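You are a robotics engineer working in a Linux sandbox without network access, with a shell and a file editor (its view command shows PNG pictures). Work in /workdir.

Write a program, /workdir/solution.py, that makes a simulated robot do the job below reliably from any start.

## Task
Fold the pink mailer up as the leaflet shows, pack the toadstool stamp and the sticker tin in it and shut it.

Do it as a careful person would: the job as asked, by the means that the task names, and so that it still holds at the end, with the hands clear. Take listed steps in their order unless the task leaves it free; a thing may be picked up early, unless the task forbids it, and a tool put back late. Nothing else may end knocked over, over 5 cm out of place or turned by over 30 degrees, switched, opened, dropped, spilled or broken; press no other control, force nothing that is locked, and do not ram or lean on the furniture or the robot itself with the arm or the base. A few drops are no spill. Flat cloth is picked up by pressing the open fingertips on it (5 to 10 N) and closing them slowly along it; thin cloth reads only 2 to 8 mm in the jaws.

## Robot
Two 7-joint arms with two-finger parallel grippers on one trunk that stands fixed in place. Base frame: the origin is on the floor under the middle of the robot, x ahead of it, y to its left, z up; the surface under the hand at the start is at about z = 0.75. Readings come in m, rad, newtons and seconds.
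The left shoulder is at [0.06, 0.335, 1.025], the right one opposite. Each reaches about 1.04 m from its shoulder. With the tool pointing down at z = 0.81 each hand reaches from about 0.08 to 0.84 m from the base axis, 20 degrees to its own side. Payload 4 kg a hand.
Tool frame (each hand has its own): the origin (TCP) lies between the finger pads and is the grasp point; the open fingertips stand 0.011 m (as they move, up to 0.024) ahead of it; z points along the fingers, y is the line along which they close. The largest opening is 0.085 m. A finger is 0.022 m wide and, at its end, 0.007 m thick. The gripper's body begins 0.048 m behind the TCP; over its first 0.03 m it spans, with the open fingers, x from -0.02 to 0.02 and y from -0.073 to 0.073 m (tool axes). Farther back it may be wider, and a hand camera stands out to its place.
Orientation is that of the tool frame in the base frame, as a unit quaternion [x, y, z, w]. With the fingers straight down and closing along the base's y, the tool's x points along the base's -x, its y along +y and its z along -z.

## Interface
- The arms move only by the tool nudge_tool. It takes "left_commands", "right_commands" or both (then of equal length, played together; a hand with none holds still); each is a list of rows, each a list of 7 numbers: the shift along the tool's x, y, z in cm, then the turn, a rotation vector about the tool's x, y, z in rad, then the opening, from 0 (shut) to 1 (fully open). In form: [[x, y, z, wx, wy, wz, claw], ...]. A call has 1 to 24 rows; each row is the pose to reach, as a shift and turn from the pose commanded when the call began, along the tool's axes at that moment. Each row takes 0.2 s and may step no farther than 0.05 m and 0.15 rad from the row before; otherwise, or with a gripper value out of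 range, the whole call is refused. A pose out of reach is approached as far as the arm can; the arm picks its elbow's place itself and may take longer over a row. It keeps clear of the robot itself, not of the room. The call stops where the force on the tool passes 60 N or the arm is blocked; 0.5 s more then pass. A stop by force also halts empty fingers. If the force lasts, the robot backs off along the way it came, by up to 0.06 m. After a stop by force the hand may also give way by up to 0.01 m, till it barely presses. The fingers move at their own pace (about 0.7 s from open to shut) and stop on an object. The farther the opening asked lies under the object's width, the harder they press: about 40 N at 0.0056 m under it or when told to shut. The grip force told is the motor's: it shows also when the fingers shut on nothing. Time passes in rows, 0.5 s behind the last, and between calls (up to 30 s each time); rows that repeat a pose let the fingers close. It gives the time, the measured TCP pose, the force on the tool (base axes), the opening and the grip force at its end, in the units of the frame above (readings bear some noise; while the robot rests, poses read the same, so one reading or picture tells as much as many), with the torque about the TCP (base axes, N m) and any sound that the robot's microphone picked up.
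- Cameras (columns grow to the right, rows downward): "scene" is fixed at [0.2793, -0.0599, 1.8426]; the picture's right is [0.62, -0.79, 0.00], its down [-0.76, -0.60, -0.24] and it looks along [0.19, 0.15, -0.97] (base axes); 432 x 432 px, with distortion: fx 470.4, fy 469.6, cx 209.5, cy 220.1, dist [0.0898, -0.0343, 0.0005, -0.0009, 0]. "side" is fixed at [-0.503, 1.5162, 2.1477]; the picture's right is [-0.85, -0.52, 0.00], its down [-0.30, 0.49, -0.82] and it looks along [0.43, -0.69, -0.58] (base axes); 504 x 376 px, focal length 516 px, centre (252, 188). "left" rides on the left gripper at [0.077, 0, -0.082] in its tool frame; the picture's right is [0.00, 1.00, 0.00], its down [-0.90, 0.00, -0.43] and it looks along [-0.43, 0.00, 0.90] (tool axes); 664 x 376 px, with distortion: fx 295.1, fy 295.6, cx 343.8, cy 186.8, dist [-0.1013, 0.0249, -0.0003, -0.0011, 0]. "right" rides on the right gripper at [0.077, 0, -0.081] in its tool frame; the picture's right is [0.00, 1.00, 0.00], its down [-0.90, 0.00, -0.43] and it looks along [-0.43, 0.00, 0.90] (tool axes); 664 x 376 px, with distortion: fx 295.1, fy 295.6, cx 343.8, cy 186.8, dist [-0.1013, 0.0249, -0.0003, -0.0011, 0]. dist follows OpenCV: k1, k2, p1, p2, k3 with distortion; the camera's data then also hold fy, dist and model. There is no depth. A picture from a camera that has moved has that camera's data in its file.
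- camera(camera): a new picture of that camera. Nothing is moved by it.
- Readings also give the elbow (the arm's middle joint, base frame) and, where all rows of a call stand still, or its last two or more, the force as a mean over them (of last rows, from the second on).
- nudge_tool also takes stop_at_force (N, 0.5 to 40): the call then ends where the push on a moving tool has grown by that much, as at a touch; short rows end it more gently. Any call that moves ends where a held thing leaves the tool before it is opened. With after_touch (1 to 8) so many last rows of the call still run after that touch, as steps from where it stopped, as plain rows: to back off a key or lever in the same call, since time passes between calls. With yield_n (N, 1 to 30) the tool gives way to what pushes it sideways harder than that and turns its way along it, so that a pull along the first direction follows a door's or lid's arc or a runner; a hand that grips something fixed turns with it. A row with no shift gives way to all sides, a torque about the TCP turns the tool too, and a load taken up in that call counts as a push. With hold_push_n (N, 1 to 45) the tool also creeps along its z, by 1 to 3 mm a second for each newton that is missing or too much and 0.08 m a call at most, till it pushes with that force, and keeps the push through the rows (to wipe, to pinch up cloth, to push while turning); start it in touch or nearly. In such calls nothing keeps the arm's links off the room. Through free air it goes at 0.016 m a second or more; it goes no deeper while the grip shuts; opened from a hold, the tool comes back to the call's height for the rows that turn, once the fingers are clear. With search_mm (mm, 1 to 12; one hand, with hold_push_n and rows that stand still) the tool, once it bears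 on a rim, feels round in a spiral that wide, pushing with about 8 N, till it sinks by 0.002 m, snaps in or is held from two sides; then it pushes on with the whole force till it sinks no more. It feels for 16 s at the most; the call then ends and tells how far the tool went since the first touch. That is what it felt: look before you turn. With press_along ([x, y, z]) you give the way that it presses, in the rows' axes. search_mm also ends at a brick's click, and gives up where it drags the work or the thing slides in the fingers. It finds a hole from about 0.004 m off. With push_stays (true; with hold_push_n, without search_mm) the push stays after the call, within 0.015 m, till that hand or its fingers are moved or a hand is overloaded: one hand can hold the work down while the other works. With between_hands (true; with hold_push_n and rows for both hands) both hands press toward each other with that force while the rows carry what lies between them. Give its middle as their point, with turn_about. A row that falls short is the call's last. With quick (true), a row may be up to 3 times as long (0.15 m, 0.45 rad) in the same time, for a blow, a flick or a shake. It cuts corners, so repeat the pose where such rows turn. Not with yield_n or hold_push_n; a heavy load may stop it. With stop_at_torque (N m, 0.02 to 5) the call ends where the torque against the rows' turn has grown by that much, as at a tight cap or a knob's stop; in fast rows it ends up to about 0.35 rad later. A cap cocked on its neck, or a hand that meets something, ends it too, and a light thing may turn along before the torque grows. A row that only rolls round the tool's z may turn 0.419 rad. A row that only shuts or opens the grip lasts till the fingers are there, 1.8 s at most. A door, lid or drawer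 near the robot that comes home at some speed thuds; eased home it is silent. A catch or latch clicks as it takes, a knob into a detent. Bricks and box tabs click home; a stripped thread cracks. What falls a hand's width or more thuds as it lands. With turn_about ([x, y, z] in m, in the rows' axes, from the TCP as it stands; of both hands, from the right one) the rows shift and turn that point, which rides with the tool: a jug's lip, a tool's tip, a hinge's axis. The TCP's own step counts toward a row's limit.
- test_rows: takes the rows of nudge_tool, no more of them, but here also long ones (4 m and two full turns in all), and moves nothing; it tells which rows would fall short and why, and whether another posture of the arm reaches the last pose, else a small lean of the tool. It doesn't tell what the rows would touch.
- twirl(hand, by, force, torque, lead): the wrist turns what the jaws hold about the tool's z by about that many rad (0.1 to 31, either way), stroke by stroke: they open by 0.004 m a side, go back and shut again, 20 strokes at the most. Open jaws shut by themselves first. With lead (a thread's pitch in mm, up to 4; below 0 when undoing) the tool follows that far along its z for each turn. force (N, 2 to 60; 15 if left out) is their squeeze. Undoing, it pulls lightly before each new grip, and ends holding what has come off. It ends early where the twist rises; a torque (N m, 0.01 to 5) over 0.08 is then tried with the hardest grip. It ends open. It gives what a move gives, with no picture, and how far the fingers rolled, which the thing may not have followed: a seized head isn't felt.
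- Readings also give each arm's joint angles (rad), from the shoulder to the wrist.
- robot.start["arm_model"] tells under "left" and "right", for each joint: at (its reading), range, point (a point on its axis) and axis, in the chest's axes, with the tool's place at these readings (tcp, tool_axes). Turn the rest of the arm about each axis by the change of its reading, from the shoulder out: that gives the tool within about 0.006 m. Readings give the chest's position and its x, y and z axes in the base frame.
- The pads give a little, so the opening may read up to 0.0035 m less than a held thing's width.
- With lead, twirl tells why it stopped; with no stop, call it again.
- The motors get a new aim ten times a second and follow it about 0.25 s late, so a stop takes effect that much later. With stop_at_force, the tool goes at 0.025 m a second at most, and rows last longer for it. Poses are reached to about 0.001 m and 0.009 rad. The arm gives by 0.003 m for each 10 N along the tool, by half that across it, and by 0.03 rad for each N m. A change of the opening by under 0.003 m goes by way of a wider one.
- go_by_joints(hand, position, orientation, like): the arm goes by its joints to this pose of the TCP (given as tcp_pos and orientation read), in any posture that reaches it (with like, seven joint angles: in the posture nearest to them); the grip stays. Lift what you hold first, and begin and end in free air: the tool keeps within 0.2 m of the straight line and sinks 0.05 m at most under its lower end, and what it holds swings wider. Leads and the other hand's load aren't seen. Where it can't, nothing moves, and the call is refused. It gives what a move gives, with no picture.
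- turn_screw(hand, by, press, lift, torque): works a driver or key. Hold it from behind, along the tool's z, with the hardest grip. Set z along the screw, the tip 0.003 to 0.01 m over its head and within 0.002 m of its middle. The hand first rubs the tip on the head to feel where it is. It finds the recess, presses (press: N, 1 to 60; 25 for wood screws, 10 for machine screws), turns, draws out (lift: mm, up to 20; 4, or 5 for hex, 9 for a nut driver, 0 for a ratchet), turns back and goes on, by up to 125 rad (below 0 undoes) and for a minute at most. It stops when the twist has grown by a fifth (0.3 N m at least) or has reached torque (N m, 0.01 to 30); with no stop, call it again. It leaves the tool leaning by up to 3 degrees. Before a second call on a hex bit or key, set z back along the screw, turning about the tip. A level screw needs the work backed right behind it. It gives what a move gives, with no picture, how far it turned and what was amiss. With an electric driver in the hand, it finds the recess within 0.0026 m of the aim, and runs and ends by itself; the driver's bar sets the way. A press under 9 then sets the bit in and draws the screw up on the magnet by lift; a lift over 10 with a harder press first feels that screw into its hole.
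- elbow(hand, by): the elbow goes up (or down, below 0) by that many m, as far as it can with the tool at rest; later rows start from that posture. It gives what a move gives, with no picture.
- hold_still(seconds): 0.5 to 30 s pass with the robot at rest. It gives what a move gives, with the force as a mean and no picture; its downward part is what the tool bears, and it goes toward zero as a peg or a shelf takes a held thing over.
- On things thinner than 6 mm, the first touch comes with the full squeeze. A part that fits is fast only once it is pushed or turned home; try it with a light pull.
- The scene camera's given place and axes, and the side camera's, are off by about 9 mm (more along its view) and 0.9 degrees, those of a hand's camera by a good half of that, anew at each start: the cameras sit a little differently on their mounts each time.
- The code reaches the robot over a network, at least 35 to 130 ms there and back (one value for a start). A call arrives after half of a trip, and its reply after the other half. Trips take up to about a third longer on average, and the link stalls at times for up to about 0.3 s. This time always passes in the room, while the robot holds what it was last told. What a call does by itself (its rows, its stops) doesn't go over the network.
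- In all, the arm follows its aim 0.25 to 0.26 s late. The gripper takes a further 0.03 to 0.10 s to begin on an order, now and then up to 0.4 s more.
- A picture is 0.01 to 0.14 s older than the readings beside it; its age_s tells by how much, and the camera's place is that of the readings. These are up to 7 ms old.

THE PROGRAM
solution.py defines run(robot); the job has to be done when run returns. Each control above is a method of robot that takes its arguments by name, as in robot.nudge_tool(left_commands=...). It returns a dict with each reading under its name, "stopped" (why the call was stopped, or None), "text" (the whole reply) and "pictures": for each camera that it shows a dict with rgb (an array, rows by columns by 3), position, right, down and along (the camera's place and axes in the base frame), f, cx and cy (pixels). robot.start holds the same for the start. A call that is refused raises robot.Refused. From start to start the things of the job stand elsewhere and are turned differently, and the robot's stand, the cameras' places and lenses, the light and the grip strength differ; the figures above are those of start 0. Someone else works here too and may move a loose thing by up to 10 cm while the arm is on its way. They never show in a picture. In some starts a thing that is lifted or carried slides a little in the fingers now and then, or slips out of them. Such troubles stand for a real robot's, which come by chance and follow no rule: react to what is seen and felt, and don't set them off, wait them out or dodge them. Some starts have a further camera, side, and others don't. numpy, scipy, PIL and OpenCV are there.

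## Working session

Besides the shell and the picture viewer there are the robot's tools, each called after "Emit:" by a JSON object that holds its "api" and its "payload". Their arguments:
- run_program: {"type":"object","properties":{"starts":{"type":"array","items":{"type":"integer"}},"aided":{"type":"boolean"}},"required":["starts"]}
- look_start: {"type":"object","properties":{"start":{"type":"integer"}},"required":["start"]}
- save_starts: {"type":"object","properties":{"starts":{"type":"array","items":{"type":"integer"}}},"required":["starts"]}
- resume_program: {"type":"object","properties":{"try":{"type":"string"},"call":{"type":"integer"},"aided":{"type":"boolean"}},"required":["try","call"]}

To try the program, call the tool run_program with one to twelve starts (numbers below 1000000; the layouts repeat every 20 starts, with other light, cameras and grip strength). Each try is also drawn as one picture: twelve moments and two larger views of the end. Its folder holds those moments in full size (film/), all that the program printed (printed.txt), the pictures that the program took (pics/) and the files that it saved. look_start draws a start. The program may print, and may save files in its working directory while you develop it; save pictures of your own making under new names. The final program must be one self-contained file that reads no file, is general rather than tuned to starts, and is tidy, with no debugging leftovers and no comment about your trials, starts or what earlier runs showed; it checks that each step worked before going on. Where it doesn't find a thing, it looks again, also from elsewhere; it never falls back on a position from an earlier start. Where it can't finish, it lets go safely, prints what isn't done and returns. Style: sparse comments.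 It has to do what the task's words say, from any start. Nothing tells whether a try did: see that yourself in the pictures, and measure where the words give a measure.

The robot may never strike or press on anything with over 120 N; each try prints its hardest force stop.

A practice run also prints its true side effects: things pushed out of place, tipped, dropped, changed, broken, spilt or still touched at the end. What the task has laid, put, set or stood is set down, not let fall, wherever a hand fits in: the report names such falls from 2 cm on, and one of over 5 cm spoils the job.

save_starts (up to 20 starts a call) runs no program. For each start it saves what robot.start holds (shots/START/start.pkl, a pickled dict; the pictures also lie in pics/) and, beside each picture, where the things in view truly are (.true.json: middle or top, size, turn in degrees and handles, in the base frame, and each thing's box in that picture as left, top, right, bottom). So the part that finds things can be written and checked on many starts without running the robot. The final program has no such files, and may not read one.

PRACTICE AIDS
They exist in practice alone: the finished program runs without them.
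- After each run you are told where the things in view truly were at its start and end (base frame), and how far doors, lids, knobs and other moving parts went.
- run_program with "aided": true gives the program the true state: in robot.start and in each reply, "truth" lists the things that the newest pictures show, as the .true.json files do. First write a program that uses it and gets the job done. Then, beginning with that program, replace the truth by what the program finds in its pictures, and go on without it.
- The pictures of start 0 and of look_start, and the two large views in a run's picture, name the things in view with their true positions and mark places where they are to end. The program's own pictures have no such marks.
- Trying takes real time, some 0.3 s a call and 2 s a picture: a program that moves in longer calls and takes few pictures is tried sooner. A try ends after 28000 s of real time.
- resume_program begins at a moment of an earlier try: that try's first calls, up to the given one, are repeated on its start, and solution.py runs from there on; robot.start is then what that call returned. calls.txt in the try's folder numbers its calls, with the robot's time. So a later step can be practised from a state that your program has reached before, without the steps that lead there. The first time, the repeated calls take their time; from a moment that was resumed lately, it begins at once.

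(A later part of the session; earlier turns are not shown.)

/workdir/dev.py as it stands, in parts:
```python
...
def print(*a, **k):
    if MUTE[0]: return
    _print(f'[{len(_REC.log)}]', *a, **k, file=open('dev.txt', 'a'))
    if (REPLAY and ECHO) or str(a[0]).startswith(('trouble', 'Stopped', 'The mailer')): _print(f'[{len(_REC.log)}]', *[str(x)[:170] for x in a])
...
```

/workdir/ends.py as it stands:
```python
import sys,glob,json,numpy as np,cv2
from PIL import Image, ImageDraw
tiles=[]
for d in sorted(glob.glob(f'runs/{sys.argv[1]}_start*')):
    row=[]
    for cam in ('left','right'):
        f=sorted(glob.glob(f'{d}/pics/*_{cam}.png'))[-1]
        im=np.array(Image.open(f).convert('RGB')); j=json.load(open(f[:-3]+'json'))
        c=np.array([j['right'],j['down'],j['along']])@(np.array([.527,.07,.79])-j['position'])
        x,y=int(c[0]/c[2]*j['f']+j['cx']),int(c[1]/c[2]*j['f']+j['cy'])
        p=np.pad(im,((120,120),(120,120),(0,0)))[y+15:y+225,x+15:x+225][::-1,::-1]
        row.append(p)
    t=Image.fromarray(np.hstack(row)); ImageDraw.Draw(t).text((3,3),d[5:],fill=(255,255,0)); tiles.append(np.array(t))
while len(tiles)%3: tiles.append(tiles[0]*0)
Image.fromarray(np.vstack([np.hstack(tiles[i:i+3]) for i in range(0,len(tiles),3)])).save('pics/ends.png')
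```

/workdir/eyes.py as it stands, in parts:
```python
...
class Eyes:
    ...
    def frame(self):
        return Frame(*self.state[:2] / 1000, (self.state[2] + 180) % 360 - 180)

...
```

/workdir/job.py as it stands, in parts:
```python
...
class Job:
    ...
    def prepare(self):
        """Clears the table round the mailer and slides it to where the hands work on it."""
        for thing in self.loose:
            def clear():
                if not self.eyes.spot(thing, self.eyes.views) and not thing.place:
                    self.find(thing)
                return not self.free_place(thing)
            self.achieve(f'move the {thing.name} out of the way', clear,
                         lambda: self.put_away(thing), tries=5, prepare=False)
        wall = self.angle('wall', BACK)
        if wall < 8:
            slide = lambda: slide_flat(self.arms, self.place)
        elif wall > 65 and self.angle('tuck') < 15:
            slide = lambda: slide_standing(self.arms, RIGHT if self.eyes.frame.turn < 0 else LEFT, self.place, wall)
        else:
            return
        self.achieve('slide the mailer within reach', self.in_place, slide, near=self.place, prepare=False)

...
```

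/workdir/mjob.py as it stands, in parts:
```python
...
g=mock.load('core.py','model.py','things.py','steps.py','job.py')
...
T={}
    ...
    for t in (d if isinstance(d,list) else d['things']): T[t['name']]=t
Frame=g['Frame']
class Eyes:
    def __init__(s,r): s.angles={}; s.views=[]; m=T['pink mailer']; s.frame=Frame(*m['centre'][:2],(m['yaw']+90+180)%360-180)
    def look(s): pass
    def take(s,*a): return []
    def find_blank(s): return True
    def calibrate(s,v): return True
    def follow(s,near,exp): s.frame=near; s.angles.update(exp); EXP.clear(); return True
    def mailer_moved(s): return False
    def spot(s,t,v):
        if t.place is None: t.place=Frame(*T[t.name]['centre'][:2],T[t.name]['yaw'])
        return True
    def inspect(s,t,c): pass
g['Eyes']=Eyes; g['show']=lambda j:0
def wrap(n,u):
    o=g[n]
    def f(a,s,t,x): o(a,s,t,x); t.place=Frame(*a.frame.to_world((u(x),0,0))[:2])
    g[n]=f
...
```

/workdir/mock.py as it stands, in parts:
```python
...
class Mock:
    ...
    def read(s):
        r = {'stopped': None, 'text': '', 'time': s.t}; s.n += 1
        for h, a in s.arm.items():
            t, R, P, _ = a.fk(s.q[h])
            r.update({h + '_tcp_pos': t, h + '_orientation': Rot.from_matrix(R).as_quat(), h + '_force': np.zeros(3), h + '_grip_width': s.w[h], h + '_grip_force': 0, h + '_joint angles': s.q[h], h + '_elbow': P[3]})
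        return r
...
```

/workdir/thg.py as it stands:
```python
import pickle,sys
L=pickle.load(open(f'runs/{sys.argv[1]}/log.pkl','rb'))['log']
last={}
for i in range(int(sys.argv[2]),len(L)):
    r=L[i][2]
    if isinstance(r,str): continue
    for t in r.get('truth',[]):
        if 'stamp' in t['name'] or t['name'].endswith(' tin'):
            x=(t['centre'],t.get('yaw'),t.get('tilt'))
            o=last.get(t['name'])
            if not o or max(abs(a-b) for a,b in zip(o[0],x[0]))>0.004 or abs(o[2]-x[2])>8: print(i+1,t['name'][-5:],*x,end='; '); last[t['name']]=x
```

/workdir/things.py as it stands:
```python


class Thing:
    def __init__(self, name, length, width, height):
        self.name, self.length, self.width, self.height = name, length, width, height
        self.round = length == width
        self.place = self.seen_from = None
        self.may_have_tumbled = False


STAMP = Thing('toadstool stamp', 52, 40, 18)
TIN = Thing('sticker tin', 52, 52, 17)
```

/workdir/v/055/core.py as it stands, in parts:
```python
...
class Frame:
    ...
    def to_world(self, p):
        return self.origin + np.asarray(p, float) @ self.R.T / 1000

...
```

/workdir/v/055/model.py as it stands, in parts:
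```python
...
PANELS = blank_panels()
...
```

```bash
cd /workdir && sed -n 50,90p mjob.py; python3 - <<'E'
s=open('/workdir/mjob.py').read()
if 'LAYOUT' not in s:
    s=s.replace("Frame=g['Frame']\n","""Frame=g['Frame']
import os
if os.environ.get('LAYOUT'):
    x,y,t,*th=map(float,os.environ['LAYOUT'].split(','))
    T['pink mailer'].update(centre=[x-.05*np.cos(np.radians(t)),y-.05*np.sin(np.radians(t)),.75],yaw=t-90)
    if th: T['toadstool stamp'].update(centre=th[:2],yaw=th[4]); T['sticker tin'].update(centre=th[2:4])
    def _stop(*a): raise g['Failed']('over')
    g['start_wall']=_stop; g['withdraw']=lambda a:0; g['print']=lambda *a:0
    g['Job'].fold_walls=lambda j:(setattr(j,'place',Frame(0.41,0.05*(s:=1 if j.eyes.frame.turn<0 else -1),-54*s)),j.prepare(),_stop())
""").replace("def follow(s,near,exp)","def follow(s,near,exp)").replace("t.place=Frame(*a.frame.to_world((u(x),0,0))[:2])","t.place=Frame(*a.frame.to_world((u(x),0,0))[:2]); t.seen_from=t.place.origin+(0,0,.3)").replace("T[t.name]['yaw'])\n","T[t.name]['yaw'])\n        t.seen_from=t.place.origin+(0,0,.3)\n")
    open('/workdir/mjob.py','w').write(s)
E
time LAYOUT=0.5,0,150 python3 mjob.py 5
```

```text
                def hi(key,v,lim):
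                    if v>lim: st[key]=max(st.get(key,-9e9),round(float(v),2))
                hi(h[0]+'.ey+',-sd*J[3,1],.435 if sd>0 else .55); lo(h[0]+'.ey-',-sd*J[3,1],.15); hi(h[0]+'.wy',-sd*J[5,1],.42 if sd>0 else .55); hi(h[0]+'.q4+',q[3],2.38); lo(h[0]+'.q4-',q[3],.5); hi(h[0]+'.q6',abs(q[5]),1.85); hi(h[0]+'.q7',abs(q[6]),3.0); lo(h[0]+'.q6-',q[5],0); lo(h[0]+'.q2-',q[1],.2)
                A=job.arms; keep=A.frame; A.frame=job.eyes.frame; P[sd]=A.to_pose(sd,t,R,s.w[h]*1000); A.frame=keep
                P[h]=J
                if CHECK and h+'_commands' in k and fn in('stand_by','hold_ear','hold_wall','let_go','unpinch','survey','right_front_wall','start_side','start_wall','fold_ears','overfold_wall','shut_lid','put_inside','push_aside','take') and cur[0][:5]!='slide' and P[sd].tip[2]>70:
                    an={**job.eyes.angles,**(EXP if fn in('stand_by','let_go','unpinch') else {})}
                    if not(fn in('overfold_wall','shut_lid') and sd==WORKER[0]):
                      for w in C['clear'](P[sd],sd,an,12).split():
                        kk,v=w.split(':'); lo(f'{h[0]}:{fn}:{kk}',float(v),12)
            d=min(np.linalg.norm(a-b) for a in np.vstack([np.linspace(P['right'][i],P['right'][j],6) for i,j in((3,5),(5,6))]) for b in np.vstack([np.linspace(P['left'][i],P['left'][j],6) for i,j in((3,5),(5,6))])); lo('arms',d,.2)
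            if CHECK and i%3==0 and np.linalg.norm(P[1].tip*[1,1,1]-P[-1].tip*[-1,1,1])<260: lo('hands',C['hands'](P[1],P[-1]),25)
        s.t+=.2*n+.6; r=s.read(); r['heard']='click'
        for h in s.arm:
            if fn in('pick','set_down'): r[h+'_grip_width']+=.01
        return r
    def elbow(s,hand,by):
        st=STAT.setdefault(cur[0],{}); st['elbow']=st.get('elbow',0)+1
        import io,contextlib
        with contextlib.redirect_stdout(io.StringIO()): return super().elbow(hand,by)
CHECK=g.get('CHECK',0); WORKER=[1]
def pr(*a):
    if a[0]=='>': cur[0]=a[1]
    else: print(*a)
g['print']=pr
J=g['Job']; old=J.achieve
def ach(s,what,done,step,expected={},**k):
    def st(): EXP.update(expected); step()
    return old(s,what,done,st,expected,**k)
J.achieve=ach; oi=J.__init__
def init(s,r):
    global job; job=s; oi(s,r)
J.__init__=init
m=M(START); g['run'](m)
for k,v in STAT.items():
    if v: print(f'{k[:28]:28s}',' '.join(f'{a}={b}' for a,b in v.items()))
print('time',round(m.t),'calls',m.n)
Stopped: over. Not done: fold the front and back walls, fold the ears, fold the side walls, pack the stamp and the tin, shut the lid.
survey                       elbow=2
time 57 calls 25
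real	0m4.175s
user	0m4.129s
sys	0m0.148s
```

```bash
cd /workdir && cat > /tmp/lay.sh <<'E'
#!/bin/bash
o=$(LAYOUT=$1 python3 mjob.py 5 2>&1 | grep -v "^Stopped: over\|^time\|^survey  *elbow=[0-9]*$" | cut -c1-150 | tr -s ' ' | tr '\n' '|')
[ -n "$o" ] && echo "$1: $o"
exit 0
E
chmod +x /tmp/lay.sh
( for xy in 0.34,0.15 0.34,-0.12 0.58,0.14 0.58,-0.12 0.58,0; do for t in -180 -140 -110 -80 -52 -48 -20 0 20 48 52 80 110 140; do echo "$xy,$t,0.45,0.42,0.45,-0.40,0"; done; done ) | xargs -P2 -n1 /tmp/lay.sh | sort | sed 's/,0.45,0.42,0.45,-0.40,0//; s/slide the mailer within reac//'
```

```text
0.34,-0.12,-110:  r.q2-=0.15 r.q4+=2.53 SHORT rslide_flat=1 r.ey+=0.75 r.wy=0.55 r.q6=1.89|
0.34,-0.12,-140: trouble when trying to h: the elbow would swing out too far|slide the mailer within reac r.q2-=0.01 r.q4+=2.53 SHORT rslide_flat=1 r.ey+=0.66 r.wy=0.84 elbow=3 r.q6=1.99|
0.34,-0.12,-180:  r.q2-=-1.95 l.ey-=0.1 r.q4+=2.53 SHORT rslide_flat=1 arms=0.13 r.ey+=0.69 r.wy=0.49 r.ey-=-0.05 r.q7=3.05|
0.34,-0.12,-20:  r.q4+=2.46|
0.34,-0.12,-48:  l.ey-=0.14|
0.34,-0.12,-52:  l.ey-=0.14|
0.34,-0.12,140:  l.ey-=0.12|
0.34,-0.12,20:  l.ey-=0.15|
0.34,-0.12,48:  l.ey-=0.12|
0.34,-0.12,52:  r.q2-=0.16 r.q4+=2.53 SHORT rslide_flat=1 r.ey+=0.67 r.wy=0.52 r.q6=2.04|
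0.34,-0.12,80:  r.q4+=2.41|
0.34,0.15,-110:  elbow=1|
0.34,0.15,-140:  r.ey-=0.11 elbow=2|
0.34,0.15,-180:  r.ey-=0.03 r.q4+=2.4 elbow=2 l.q7=3.01|
0.34,0.15,-20:  r.ey-=0.13|
0.34,0.15,-48:  r.ey-=0.1|
0.34,0.15,-52: trouble when trying to h: the elbow would swing out too far|Stopped: the elbow would swing out too far. Not done: fold the front and back walls, fold the ears, fold the side walls, pack the stamp and the tin, s|slide the mailer within reac l.q2-=0.16 l.q4+=2.53 SHORT lslide_flat=1 l.ey+=0.63 elbow=5|
0.34,0.15,-80:  l.q4+=2.41|
0.34,0.15,0:  r.ey-=0.14|
0.34,0.15,110: trouble when trying to h: the elbow would swing out too far|slide the mailer within reac l.q2-=0.17 l.q4+=2.53 SHORT lslide_flat=1 l.ey+=0.69 elbow=3|
0.34,0.15,140:  l.q2-=-0.71 l.q4+=2.53 SHORT lslide_flat=1 l.q7=3.05 r.ey-=0.13 l.wy=0.59 SHORT lstand_by=1|
0.34,0.15,20:  l.q4+=2.47 r.ey-=0.14|
0.34,0.15,48:  r.ey-=0.12|
0.34,0.15,52:  r.ey-=0.12|
0.34,0.15,80:  r.ey-=0.15|
0.58,-0.12,-140:  l.q4-=0.03 SHORT lslide_flat=1 l.ey-=-0.07 l.q6=2.04 l.q7=3.05|
0.58,-0.12,-180:  l.q4-=0.03 SHORT lslide_flat=1 l.ey-=-0.06 arms=0.15 l.q6=2.04 l.q4+=2.53 elbow=1 l.q7=3.05|
0.58,-0.12,-48:  l.ey-=0.15|
0.58,-0.12,140:  l.ey-=0.14|
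0.58,-0.12,48:  l.ey-=0.13|
0.58,-0.12,52:  l.q4-=0.49|
0.58,0,-140:  l.q4-=0.31|
0.58,0,-180:  l.q4-=0.03 SHORT lslide_flat=1 l.ey-=-0.07 arms=0.09 r.ey-=0.1 l.q6=2.04 l.q4+=2.46 elbow=1 l.q7=3.05|
0.58,0,140:  r.q4-=0.3|
0.58,0.14,-140:  r.ey-=0.12|
0.58,0.14,-180:  l.q4-=0.03 SHORT lslide_flat=1 arms=0.09 r.ey-=0.03 l.q6=2.04 l.q7=3.05 l.ey-=-0.07 elbow=1|
0.58,0.14,-20:  r.ey-=0.14|
0.58,0.14,-48:  r.ey-=0.11|
0.58,0.14,-52:  r.q4-=0.39|
0.58,0.14,140: trouble when trying to h: the elbow would swing out too far|slide the mailer within reac r.q4-=0.03 SHORT rslide_flat=1 r.ey-=0.02 elbow=12 SHORT rstand_by=1 r.q6=2.04 r.q7=3.05|
0.58,0.14,48:  r.ey-=0.13|
0.58,0.14,52:  r.ey-=0.14|
```

```bash
cd /workdir && cat > /tmp/gen.py <<'E'
import numpy as np,sys
exec(open('core.py').read()); exec(open('model.py').read())
rng=np.random.default_rng(int(sys.argv[1])); P=np.vstack([p[3] for p in PANELS.values()])-(0,50,0)
n=0
while n<int(sys.argv[2]):
    t=rng.uniform(-125,125); x=rng.uniform(.33,.57); y=rng.uniform(-.12,.16)
    Q=Frame(x,y,t).to_world(P)
    if Q[:,0].min()<.18: continue
    a=rng.uniform((.29,.18),(.64,.5)); b=rng.uniform((.3,-.47),(.64,-.06))
    hull=cv2.convexHull(np.float32(Q[:,:2]))
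    if any(cv2.pointPolygonTest(hull,tuple(map(float,p)),True)>-.035 for p in (a,b)): continue
    n+=1; print(f'{x:.2f},{y:.2f},{t:.0f},{a[0]:.2f},{a[1]:.2f},{b[0]:.2f},{b[1]:.2f},{rng.uniform(-180,180):.0f}')
E
python3 /tmp/gen.py 1 220 | xargs -P2 -n1 /tmp/lay.sh > /tmp/lay1.txt; grep -E "SHORT|trouble|Stopped|REFUS|r.ey\+=0.(4[6-9]|[5-9])|l.ey\+=0.[6-9]|arms=0.(0|1[0-6])|Error" /tmp/lay1.txt | sed 's/slide the mailer within reac/SL/' | cut -c1-210
```

```text
0.42,-0.10,-124,0.51,0.19,0.32,-0.44,-82: trouble when trying to SLh: the elbow would swing out too far|Stopped: the elbow would swing out too far. Not done: fold the front and back walls, fold the ears, fold t
0.37,-0.03,-120,0.48,0.30,0.60,-0.38,22: trouble when trying to SLh: the elbow would swing out too far|Stopped: the elbow would swing out too far. Not done: fold the front and back walls, fold the ears, fold th
0.39,0.07,114,0.50,0.44,0.53,-0.39,-131: SL l.q4+=2.53 l.ey+=0.58 SHORT lslide_flat=1|
0.37,0.13,125,0.59,0.25,0.36,-0.39,-79: SL l.q2-=0.12 l.q4+=2.53 SHORT lslide_flat=1 l.ey+=0.74 l.q6=1.96 l.wy=0.56|
```

```bash
cd /workdir; ./mk.sh; mkdir -p v/060; cp core.py model.py things.py eyes.py steps.py job.py v/060/
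```

```text
(no output)
```

Emit:
{"api": "run_program", "payload": {"starts": [124,125,126,127,128,129,130,131,139,138], "aided": true}}

```text
start 124: the program ran to its end; ended at 806 s after 437 calls; force stops 0; side effects: none; picture: runs/060_start124/film.png
truly, at the start (base frame, m): pink mailer middle [0.438, 0.109, 0.751], turned -86.0 degrees; toadstool stamp middle [0.602, 0.379, 0.759], turned 171.0 degrees; pink mailer inside top [0.442, 0.11, 0.753], turned -86.0 degrees; sticker tin middle [0.493, -0.228, 0.758], turned 48.0 degrees; pink mailer right inner wall middle [0.449, -0.073, 0.751], turned to 0.0 degrees (shut 90.0, open 0.0); pink mailer right wall top middle [0.448, -0.041, 0.751], turned to 0.0 degrees (shut 90.0, open 0.0); pink mailer right outer wall middle [0.445, -0.008, 0.751], turned to -0.0 degrees (shut 90.0, open 0.0); pink mailer right back ear middle [0.526, 0.006, 0.751], turned to 0.0 degrees (shut 90.0, open 0.0); pink mailer right front ear middle [0.363, -0.004, 0.751], turned to -0.0 degrees (shut 90.0, open 0.0); pink mailer left inner wall middle [0.427, 0.292, 0.751], turned to 0.0 degrees (shut 90.0, open 0.0); pink mailer left wall top middle [0.429, 0.26, 0.751], turned to 0.0 degrees (shut 90.0, open 0.0); pink mailer right lid wing middle [0.609, 0.021, 0.751], turned to 0.0 degrees (shut 90.0, open 0.0); pink mailer left back ear middle [0.513, 0.223, 0.751], turned to 0.0 degrees (shut 90.0, open 0.0); pink mailer left outer wall middle [0.431, 0.227, 0.751], turned to -0.0 degrees (shut 90.0, open 0.0); pink mailer back wall middle [0.521, 0.115, 0.751], turned to -0.0 degrees (shut 90.0, open 0.0); pink mailer front wall middle [0.356, 0.104, 0.751], turned to 0.0 degrees (shut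 90.0, open 0.0)
truly, at the end (base frame, m): pink mailer middle [0.536, 0.068, 0.751], turned -83.0 degrees; toadstool stamp middle [0.529, 0.114, 0.762], turned 8.0 degrees; pink mailer inside top [0.54, 0.069, 0.753], turned -83.0 degrees; sticker tin middle [0.537, 0.05, 0.761], turned 115.0 degrees; pink mailer right wall top middle [0.546, -0.016, 0.811], turned to 90.4 degrees (shut 90.0, open 0.0); pink mailer left wall top middle [0.525, 0.153, 0.811], turned to 86.7 degrees (shut 90.0, open 0.0); pink mailer right outer wall middle [0.547, -0.02, 0.781], turned to 89.5 degrees (shut 90.0, open 0.0); pink mailer right lid wing middle [0.545, -0.008, 0.789], turned to 90.9 degrees (shut 90.0, open 0.0); pink mailer left outer wall middle [0.524, 0.156, 0.781], turned to 89.5 degrees (shut 90.0, open 0.0); pink mailer left lid wing middle [0.526, 0.144, 0.789], turned to 90.9 degrees (shut 90.0, open 0.0); pink mailer left back ear middle [0.554, 0.156, 0.779], turned to 89.5 degrees (shut 90.0, open 0.0); pink mailer right front ear middle [0.516, -0.02, 0.78], turned to 89.5 degrees (shut 90.0, open 0.0); pink mailer right inner wall middle [0.546, -0.013, 0.781], turned to 88.9 degrees (shut 90.0, open 0.0); pink mailer left inner wall middle [0.525, 0.149, 0.782], turned to 92.6 degrees (shut 90.0, open 0.0); pink mailer right back ear middle [0.576, -0.013, 0.779], turned to 89.5 degrees (shut 90.0, open 0.0); pink mailer left front ear middle [0.495, 0.149, 0.78], turned to 89.5 degrees (shut 90.0, open 0.0)
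truly, parts that move: pink mailer right inner wall turns from 90 (shut) to 0 (open) degrees: 0 at the start, 0 to 99 on the way, 88.9 at the end; pink mailer right wall top turns from 90 (shut) to 0 (open) degrees: 0 at the start, -0.8 to 98.9 on the way, 90.4 at the end; pink mailer right outer wall turns from 90 (shut) to 0 (open) degrees: -0 at the start, -0.1 to 90.4 on the way, 89.5 at the end; pink mailer right back ear turns from 90 (shut) to 0 (open) degrees: 0 at the start, -33.6 to 167.6 on the way, 89.5 at the end; pink mailer right front ear turns from 90 (shut) to 0 (open) degrees: -0 at the start, -38.3 to 170.4 on the way, 89.5 at the end; pink mailer left inner wall turns from 90 (shut) to 0 (open) degrees: 0 at the start, 0 to 109.1 on the way, 92.6 at the end; pink mailer left wall top turns from 90 (shut) to 0 (open) degrees: 0 at the start, -0.9 to 99 on the way, 86.7 at the end; pink mailer right lid wing turns from 90 (shut) to 0 (open) degrees: 0 at the start, 0 to 172 on the way, 90.9 at the end
[437] The mailer is folded, packed and shut.
END 536,68 7 t0 bw=91 fw=89 lbe=90 lfe=90 liw=93 llw=91 low=90 lwt=87 l=89 rbe=90 rfe=90 riw=89 rlw=91 row=90 rwt=90 tf=91

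start 125: the program ran to its end; ended at 4 s after 5 calls; force stops 0; side effects: none; picture: runs/060_start125/film.png
truly, at the start (base frame, m): pink mailer middle [0.426, -0.031, 0.751], turned -92.0 degrees; toadstool stamp middle [0.508, 0.376, 0.759], turned -102.0 degrees; pink mailer inside top [0.43, -0.031, 0.753], turned -92.0 degrees; sticker tin middle [0.428, -0.413, 0.758], turned -43.0 degrees; pink mailer right inner wall middle [0.419, -0.214, 0.751], turned to 0.0 degrees (shut 90.0, open 0.0); pink mailer right back ear middle [0.503, -0.143, 0.751], turned to 0.0 degrees (shut 90.0, open 0.0); pink mailer right wall top middle [0.42, -0.182, 0.751], turned to 0.0 degrees (shut 90.0, open 0.0); pink mailer right lid wing middle [0.587, -0.136, 0.751], turned to 0.0 degrees (shut 90.0, open 0.0); pink mailer right outer wall middle [0.421, -0.149, 0.751], turned to -0.0 degrees (shut 90.0, open 0.0); pink mailer left inner wall middle [0.433, 0.152, 0.751], turned to 0.0 degrees (shut 90.0, open 0.0); pink mailer left wall top middle [0.432, 0.12, 0.751], turned to 0.0 degrees (shut 90.0, open 0.0); pink mailer right front ear middle [0.34, -0.136, 0.751], turned to -0.0 degrees (shut 90.0, open 0.0); pink mailer left outer wall middle [0.431, 0.087, 0.751], turned to -0.0 degrees (shut 90.0, open 0.0); pink mailer back wall middle [0.509, -0.034, 0.751], turned to -0.0 degrees (shut 90.0, open 0.0); pink mailer left front ear middle [0.349, 0.081, 0.751], turned to -0.0 degrees (shut 90.0, open 0.0); pink mailer lid middle [0.59, -0.038, 0.751], turned to -0.0 degrees (shut 90.0, open 0.0)
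truly, at the end (base frame, m): pink mailer middle [0.426, -0.031, 0.751], turned -92.0 degrees; toadstool stamp middle [0.508, 0.376, 0.759], turned -102.0 degrees; pink mailer inside top [0.43, -0.031, 0.753], turned -92.0 degrees; sticker tin middle [0.428, -0.413, 0.758], turned -43.0 degrees; pink mailer right inner wall middle [0.419, -0.214, 0.751], turned to 0.0 degrees (shut 90.0, open 0.0); pink mailer right wall top middle [0.42, -0.182, 0.751], turned to 0.0 degrees (shut 90.0, open 0.0); pink mailer right outer wall middle [0.421, -0.149, 0.751], turned to -0.0 degrees (shut 90.0, open 0.0); pink mailer right back ear middle [0.503, -0.143, 0.751], turned to 0.0 degrees (shut 90.0, open 0.0); pink mailer left inner wall middle [0.433, 0.152, 0.751], turned to 0.0 degrees (shut 90.0, open 0.0); pink mailer left wall top middle [0.432, 0.12, 0.751], turned to 0.0 degrees (shut 90.0, open 0.0); pink mailer right lid wing middle [0.587, -0.136, 0.751], turned to 0.0 degrees (shut 90.0, open 0.0); pink mailer right front ear middle [0.34, -0.136, 0.751], turned to -0.0 degrees (shut 90.0, open 0.0); pink mailer left outer wall middle [0.431, 0.087, 0.751], turned to -0.0 degrees (shut 90.0, open 0.0); pink mailer left back ear middle [0.512, 0.074, 0.751], turned to 0.0 degrees (shut 90.0, open 0.0); pink mailer back wall middle [0.509, -0.034, 0.751], turned to -0.0 degrees (shut 90.0, open 0.0); pink mailer left front ear middle [0.349, 0.081, 0.751], turned to -0.0 degrees (shut 90.0, open 0.0)
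truly, parts that move: pink mailer right inner wall turns from 90 (shut) to 0 (open) degrees: 0 at the start, 0 to 0 on the way, 0 at the end; pink mailer right back ear turns from 90 (shut) to 0 (open) degrees: 0 at the start, 0 to 0 on the way, 0 at the end; pink mailer right wall top turns from 90 (shut) to 0 (open) degrees: 0 at the start, 0 to 0 on the way, 0 at the end; pink mailer right lid wing turns from 90 (shut) to 0 (open) degrees: 0 at the start, 0 to 0 on the way, 0 at the end; pink mailer right outer wall turns from 90 (shut) to 0 (open) degrees: -0 at the start, -0 to -0 on the way, -0 at the end; pink mailer left inner wall turns from 90 (shut) to 0 (open) degrees: 0 at the start, 0 to 0 on the way, 0 at the end; pink mailer left wall top turns from 90 (shut) to 0 (open) degrees: 0 at the start, 0 to 0 on the way, 0 at the end; pink mailer right front ear turns from 90 (shut) to 0 (open) degrees: -0 at the start, -0 to -0 on the way, -0 at the end
~^^^^^^^^^^^^^^^^^
  File "solution.py", line 1238, in look_round
    if found():
       ~~~~~^^
  File "solution.py", line 631, in find_blank
    self.state = self.search(self.state)
                 ~~~~~~~~~~~^^^^^^^^^^^^
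  File "solution.py", line 593, in search
    points = np.vstack([view.on_level(np.argwhere(view.pink)[::11, ::-1], TABLE) for view in self.views])
                        ~~~~~~~~~~~~~^^^^^^^^^^^^^^^^^^^^^^^^^^^^^^^^^^^^^^^^^^^
  File "solution.py", line 456, in on_level
    rays = cv2.undistortPoints(((pixels - self.centre) / self.focal)[:, None], np.eye(3), self.lens)[:, 0]
           ~~~~~~~~~~~~~~~~~~~^^^^^^^^^^^^^^^^^^^^^^^^^^^^^^^^^^^^^^^^^^^^^^^^^^^^^^^^^^^^^^^^^^^^^^
cv2.error: OpenCV(4.12.0) /io/opencv/modules/calib3d/src/undistort.dispatch.cpp:347: error: (-215:Assertion failed) CV_IS_MAT(_src) && CV_IS_MAT(_dst) && (_src->rows == 1 || _src->cols == 1) && (_dst->rows == 1 || _dst->cols == 1) && _src->cols + _src->rows - 1 == _dst->rows + _dst->cols - 1 && (CV_MAT_TYPE(_src->type) == CV_32FC2 || CV_MAT_TYPE(_src->type) == CV_64FC2) && (CV_MAT_TYPE(_dst->type) == CV_32FC2 || CV_MAT_TYPE(_dst->type) == CV_64FC2) in function 'cvUndistortPointsInternal'


END 426,-31 -2 t0

start 126: the program ran to its end; ended at 781 s after 444 calls; force stops 0; side effects: none; picture: runs/060_start126/film.png
truly, at the start (base frame, m): pink mailer middle [0.306, 0.036, 0.751], turned -76.0 degrees; toadstool stamp middle [0.496, 0.328, 0.759], turned 29.0 degrees; pink mailer inside top [0.31, 0.037, 0.753], turned -76.0 degrees; sticker tin middle [0.362, -0.452, 0.758], turned 68.0 degrees; pink mailer left lid wing middle [0.443, 0.171, 0.751], turned to 0.0 degrees (shut 90.0, open 0.0); pink mailer tuck flap middle [0.541, 0.093, 0.751], turned to -0.0 degrees (shut 90.0, open 0.0); pink mailer right inner wall middle [0.349, -0.142, 0.751], turned to 0.0 degrees (shut 90.0, open 0.0); pink mailer right back ear middle [0.411, -0.05, 0.751], turned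 to 0.0 degrees (shut 90.0, open 0.0); pink mailer left back ear middle [0.36, 0.161, 0.751], turned to 0.0 degrees (shut 90.0, open 0.0); pink mailer right lid wing middle [0.489, -0.021, 0.751], turned to 0.0 degrees (shut 90.0, open 0.0); pink mailer lid middle [0.466, 0.075, 0.751], turned to -0.0 degrees (shut 90.0, open 0.0); pink mailer right wall top middle [0.341, -0.11, 0.751], turned to 0.0 degrees (shut 90.0, open 0.0); pink mailer right outer wall middle [0.334, -0.078, 0.751], turned to -0.0 degrees (shut 90.0, open 0.0); pink mailer back wall middle [0.387, 0.056, 0.751], turned to -0.0 degrees (shut 90.0, open 0.0); pink mailer left wall top middle [0.27, 0.183, 0.751], turned to 0.0 degrees (shut 90.0, open 0.0); pink mailer left outer wall middle [0.278, 0.151, 0.751], turned to -0.0 degrees (shut 90.0, open 0.0)
truly, at the end (base frame, m): pink mailer middle [0.529, 0.075, 0.751], turned -85.0 degrees; toadstool stamp middle [0.525, 0.124, 0.762], turned 6.0 degrees; pink mailer inside top [0.533, 0.075, 0.753], turned -85.0 degrees; sticker tin middle [0.527, 0.058, 0.761], turned 133.0 degrees; pink mailer right wall top middle [0.536, -0.01, 0.811], turned to 88.1 degrees (shut 90.0, open 0.0); pink mailer left wall top middle [0.522, 0.16, 0.811], turned to 88.0 degrees (shut 90.0, open 0.0); pink mailer right outer wall middle [0.537, -0.013, 0.781], turned to 89.5 degrees (shut 90.0, open 0.0); pink mailer right lid wing middle [0.536, -0.002, 0.788], turned to 90.6 degrees (shut 90.0, open 0.0); pink mailer left outer wall middle [0.522, 0.163, 0.781], turned to 89.5 degrees (shut 90.0, open 0.0); pink mailer left lid wing middle [0.523, 0.152, 0.788], turned to 90.4 degrees (shut 90.0, open 0.0); pink mailer left back ear middle [0.552,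 0.162, 0.779], turned to 89.5 degrees (shut 90.0, open 0.0); pink mailer right inner wall middle [0.536, -0.006, 0.782], turned to 91.2 degrees (shut 90.0, open 0.0); pink mailer right front ear middle [0.506, -0.012, 0.78], turned to 89.5 degrees (shut 90.0, open 0.0); pink mailer left inner wall middle [0.523, 0.156, 0.782], turned to 91.3 degrees (shut 90.0, open 0.0); pink mailer right back ear middle [0.566, -0.008, 0.779], turned to 89.5 degrees (shut 90.0, open 0.0); pink mailer left front ear middle [0.492, 0.157, 0.78], turned to 89.5 degrees (shut 90.0, open 0.0)
truly, parts that move: pink mailer left lid wing turns from 90 (shut) to 0 (open) degrees: 0 at the start, 0 to 172 on the way, 90.4 at the end; pink mailer tuck flap turns from 90 (shut) to 0 (open) degrees: -0 at the start, -0 to 101.6 on the way, 89.5 at the end; pink mailer right inner wall turns from 90 (shut) to 0 (open) degrees: 0 at the start, 0 to 109.3 on the way, 91.2 at the end; pink mailer right back ear turns from 90 (shut) to 0 (open) degrees: 0 at the start, -32.6 to 165 on the way, 89.5 at the end; pink mailer left back ear turns from 90 (shut) to 0 (open) degrees: 0 at the start, -32.6 to 164.3 on the way, 89.5 at the end; pink mailer right lid wing turns from 90 (shut) to 0 (open) degrees: 0 at the start, 0 to 172 on the way, 90.6 at the end; pink mailer lid turns from 90 (shut) to 0 (open) degrees: -0 at the start, -6 to 90.1 on the way, 90.1 at the end; pink mailer right wall top turns from 90 (shut) to 0 (open) degrees: 0 at the start, -0.9 to 98.9 on the way, 88.1 at the end
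[444] The mailer is folded, packed and shut.
END 529,75 5 t0 bw=91 fw=89 lbe=90 lfe=90 liw=91 llw=90 low=90 lwt=88 l=90 rbe=90 rfe=90 riw=91 rlw=91 row=90 rwt=88 tf=90

start 127: the program ran to its end; ended at 811 s after 448 calls; force stops 0; side effects: none; picture: runs/060_start127/film.png
truly, at the start (base frame, m): pink mailer middle [0.475, -0.044, 0.751], turned -135.0 degrees; toadstool stamp middle [0.542, 0.329, 0.759], turned -115.0 degrees; pink mailer inside top [0.478, -0.047, 0.753], turned -135.0 degrees; sticker tin middle [0.445, -0.306, 0.758], turned 140.0 degrees; pink mailer left front ear middle [0.494, 0.09, 0.751], turned to -0.0 degrees (shut 90.0, open 0.0); pink mailer left inner wall middle [0.604, 0.086, 0.751], turned to 0.0 degrees (shut 90.0, open 0.0); pink mailer left wall top middle [0.581, 0.063, 0.751], turned to 0.0 degrees (shut 90.0, open 0.0); pink mailer left outer wall middle [0.558, 0.04, 0.751], turned to -0.0 degrees (shut 90.0, open 0.0); pink mailer front wall middle [0.417, 0.014, 0.751], turned to 0.0 degrees (shut 90.0, open 0.0); pink mailer right lid wing middle [0.523, -0.23, 0.751], turned to 0.0 degrees (shut 90.0, open 0.0); pink mailer left back ear middle [0.61, -0.025, 0.751], turned to 0.0 degrees (shut 90.0, open 0.0); pink mailer right back ear middle [0.457, -0.179, 0.751], turned to 0.0 degrees (shut 90.0, open 0.0); pink mailer right inner wall middle [0.347, -0.174, 0.751], turned to 0.0 degrees (shut 90.0, open 0.0); pink mailer right wall top middle [0.369, -0.151, 0.751], turned to 0.0 degrees (shut 90.0, open 0.0); pink mailer right outer wall middle [0.392, -0.128, 0.751], turned to -0.0 degrees (shut 90.0, open 0.0); pink mailer lid middle [0.592, -0.16, 0.751], turned to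 -0.0 degrees (shut 90.0, open 0.0)
truly, at the end (base frame, m): pink mailer middle [0.526, 0.077, 0.751], turned -86.0 degrees; toadstool stamp middle [0.522, 0.123, 0.762], turned -175.0 degrees; pink mailer inside top [0.53, 0.077, 0.753], turned -86.0 degrees; sticker tin middle [0.524, 0.06, 0.761], turned -157.0 degrees; pink mailer right wall top middle [0.532, -0.008, 0.81], turned to 91.0 degrees (shut 90.0, open 0.0); pink mailer left wall top middle [0.52, 0.162, 0.81], turned to 90.5 degrees (shut 90.0, open 0.0); pink mailer right outer wall middle [0.532, -0.012, 0.781], turned to 89.5 degrees (shut 90.0, open 0.0); pink mailer right lid wing middle [0.532, 0.0, 0.787], turned to 90.7 degrees (shut 90.0, open 0.0); pink mailer left outer wall middle [0.52, 0.165, 0.781], turned to 89.5 degrees (shut 90.0, open 0.0); pink mailer left lid wing middle [0.521, 0.153, 0.787], turned to 90.7 degrees (shut 90.0, open 0.0); pink mailer right inner wall middle [0.532, -0.004, 0.781], turned to 88.3 degrees (shut 90.0, open 0.0); pink mailer left back ear middle [0.55, 0.164, 0.779], turned to 89.5 degrees (shut 90.0, open 0.0); pink mailer right front ear middle [0.502, -0.01, 0.78], turned to 89.5 degrees (shut 90.0, open 0.0); pink mailer right back ear middle [0.561, -0.006, 0.779], turned to 89.5 degrees (shut 90.0, open 0.0); pink mailer left inner wall middle [0.521, 0.158, 0.781], turned to 88.8 degrees (shut 90.0, open 0.0); pink mailer left front ear middle [0.49, 0.16, 0.78], turned to 89.5 degrees (shut 90.0, open 0.0)
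truly, parts that move: pink mailer left front ear turns from 90 (shut) to 0 (open) degrees: -0 at the start, -36.2 to 171.5 on the way, 89.5 at the end; pink mailer left inner wall turns from 90 (shut) to 0 (open) degrees: 0 at the start, 0 to 98.3 on the way, 88.8 at the end; pink mailer left wall top turns from 90 (shut) to 0 (open) degrees: 0 at the start, -0.9 to 99 on the way, 90.5 at the end; pink mailer left outer wall turns from 90 (shut) to 0 (open) degrees: -0 at the start, -0.1 to 90.4 on the way, 89.5 at the end; pink mailer front wall turns from 90 (shut) to 0 (open) degrees: 0 at the start, -0.1 to 152 on the way, 89.1 at the end; pink mailer right lid wing turns from 90 (shut) to 0 (open) degrees: 0 at the start, 0 to 172 on the way, 90.7 at the end; pink mailer left back ear turns from 90 (shut) to 0 (open) degrees: 0 at the start, -31.7 to 166.2 on the way, 89.5 at the end; pink mailer right back ear turns from 90 (shut) to 0 (open) degrees: 0 at the start, -31.7 to 167.8 on the way, 89.5 at the end
[448] The mailer is folded, packed and shut.
END 526,77 4 t0 bw=91 fw=89 lbe=90 lfe=90 liw=89 llw=91 low=90 lwt=90 l=91 rbe=90 rfe=90 riw=88 rlw=91 row=90 rwt=91 tf=89

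start 128: the program ran to its end; ended at 779 s after 438 calls; force stops 0; side effects: none; picture: runs/060_start128/film.png
truly, at the start (base frame, m): pink mailer middle [0.47, 0.014, 0.751], turned -59.0 degrees; toadstool stamp middle [0.463, 0.25, 0.759], turned -178.0 degrees; pink mailer inside top [0.473, 0.017, 0.753], turned -59.0 degrees; sticker tin middle [0.489, -0.268, 0.758], turned -115.0 degrees; pink mailer right inner wall middle [0.564, -0.143, 0.751], turned to 0.0 degrees (shut 90.0, open 0.0); pink mailer right front ear middle [0.455, -0.12, 0.751], turned to -0.0 degrees (shut 90.0, open 0.0); pink mailer right wall top middle [0.547, -0.115, 0.751], turned to 0.0 degrees (shut 90.0, open 0.0); pink mailer right outer wall middle [0.53, -0.087, 0.751], turned to -0.0 degrees (shut 90.0, open 0.0); pink mailer left wall top middle [0.393, 0.144, 0.751], turned to 0.0 degrees (shut 90.0, open 0.0); pink mailer left inner wall middle [0.376, 0.172, 0.751], turned to 0.0 degrees (shut 90.0, open 0.0); pink mailer left outer wall middle [0.409, 0.116, 0.751], turned to -0.0 degrees (shut 90.0, open 0.0); pink mailer left back ear middle [0.484, 0.149, 0.751], turned to 0.0 degrees (shut 90.0, open 0.0); pink mailer left front ear middle [0.344, 0.066, 0.751], turned to -0.0 degrees (shut 90.0, open 0.0); pink mailer left lid wing middle [0.561, 0.184, 0.751], turned to 0.0 degrees (shut 90.0, open 0.0); pink mailer back wall middle [0.541, 0.057, 0.751], turned to -0.0 degrees (shut 90.0, open 0.0); pink mailer right back ear middle [0.596, -0.037, 0.751], turned to 0.0 degrees (shut 90.0, open 0.0)
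truly, at the end (base frame, m): pink mailer middle [0.528, 0.069, 0.751], turned -86.0 degrees; toadstool stamp middle [0.527, 0.114, 0.762], turned 5.0 degrees; pink mailer inside top [0.532, 0.069, 0.753], turned -86.0 degrees; sticker tin middle [0.525, 0.051, 0.761], turned -51.0 degrees; pink mailer right wall top middle [0.534, -0.016, 0.811], turned to 86.3 degrees (shut 90.0, open 0.0); pink mailer left wall top middle [0.522, 0.154, 0.81], turned to 91.0 degrees (shut 90.0, open 0.0); pink mailer right outer wall middle [0.534, -0.02, 0.781], turned to 89.5 degrees (shut 90.0, open 0.0); pink mailer left outer wall middle [0.522, 0.157, 0.781], turned to 89.5 degrees (shut 90.0, open 0.0); pink mailer right lid wing middle [0.534, -0.008, 0.787], turned to 90.3 degrees (shut 90.0, open 0.0); pink mailer left lid wing middle [0.524, 0.146, 0.787], turned to 90.1 degrees (shut 90.0, open 0.0); pink mailer left back ear middle [0.552, 0.156, 0.779], turned to 89.5 degrees (shut 90.0, open 0.0); pink mailer right inner wall middle [0.534, -0.012, 0.782], turned to 93.0 degrees (shut 90.0, open 0.0); pink mailer right front ear middle [0.504, -0.018, 0.78], turned to 89.5 degrees (shut 90.0, open 0.0); pink mailer left inner wall middle [0.523, 0.15, 0.781], turned to 88.3 degrees (shut 90.0, open 0.0); pink mailer right back ear middle [0.564, -0.014, 0.779], turned to 89.5 degrees (shut 90.0, open 0.0); pink mailer left front ear middle [0.492, 0.152, 0.78], turned to 89.5 degrees (shut 90.0, open 0.0)
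truly, parts that move: pink mailer right inner wall turns from 90 (shut) to 0 (open) degrees: 0 at the start, 0 to 109.4 on the way, 93 at the end; pink mailer right front ear turns from 90 (shut) to 0 (open) degrees: -0 at the start, -35.7 to 172 on the way, 89.5 at the end; pink mailer right wall top turns from 90 (shut) to 0 (open) degrees: 0 at the start, -0.9 to 99.1 on the way, 86.3 at the end; pink mailer right outer wall turns from 90 (shut) to 0 (open) degrees: -0 at the start, -0.1 to 90.4 on the way, 89.5 at the end; pink mailer left wall top turns from 90 (shut) to 0 (open) degrees: 0 at the start, -0.8 to 97.1 on the way, 91 at the end; pink mailer left inner wall turns from 90 (shut) to 0 (open) degrees: 0 at the start, -0.1 to 98.8 on the way, 88.3 at the end; pink mailer left outer wall turns from 90 (shut) to 0 (open) degrees: -0 at the start, -0.1 to 90.4 on the way, 89.5 at the end; pink mailer left back ear turns from 90 (shut) to 0 (open) degrees: 0 at the start, -35.4 to 164.4 on the way, 89.5 at the end
[438] The mailer is folded, packed and shut.
END 528,69 4 t0 bw=91 fw=89 lbe=90 lfe=90 liw=88 llw=90 low=90 lwt=91 l=91 rbe=90 rfe=90 riw=93 rlw=90 row=90 rwt=86 tf=89

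start 129: the program ran to its end; ended at 783 s after 430 calls; force stops 0; side effects: none; picture: runs/060_start129/film.png
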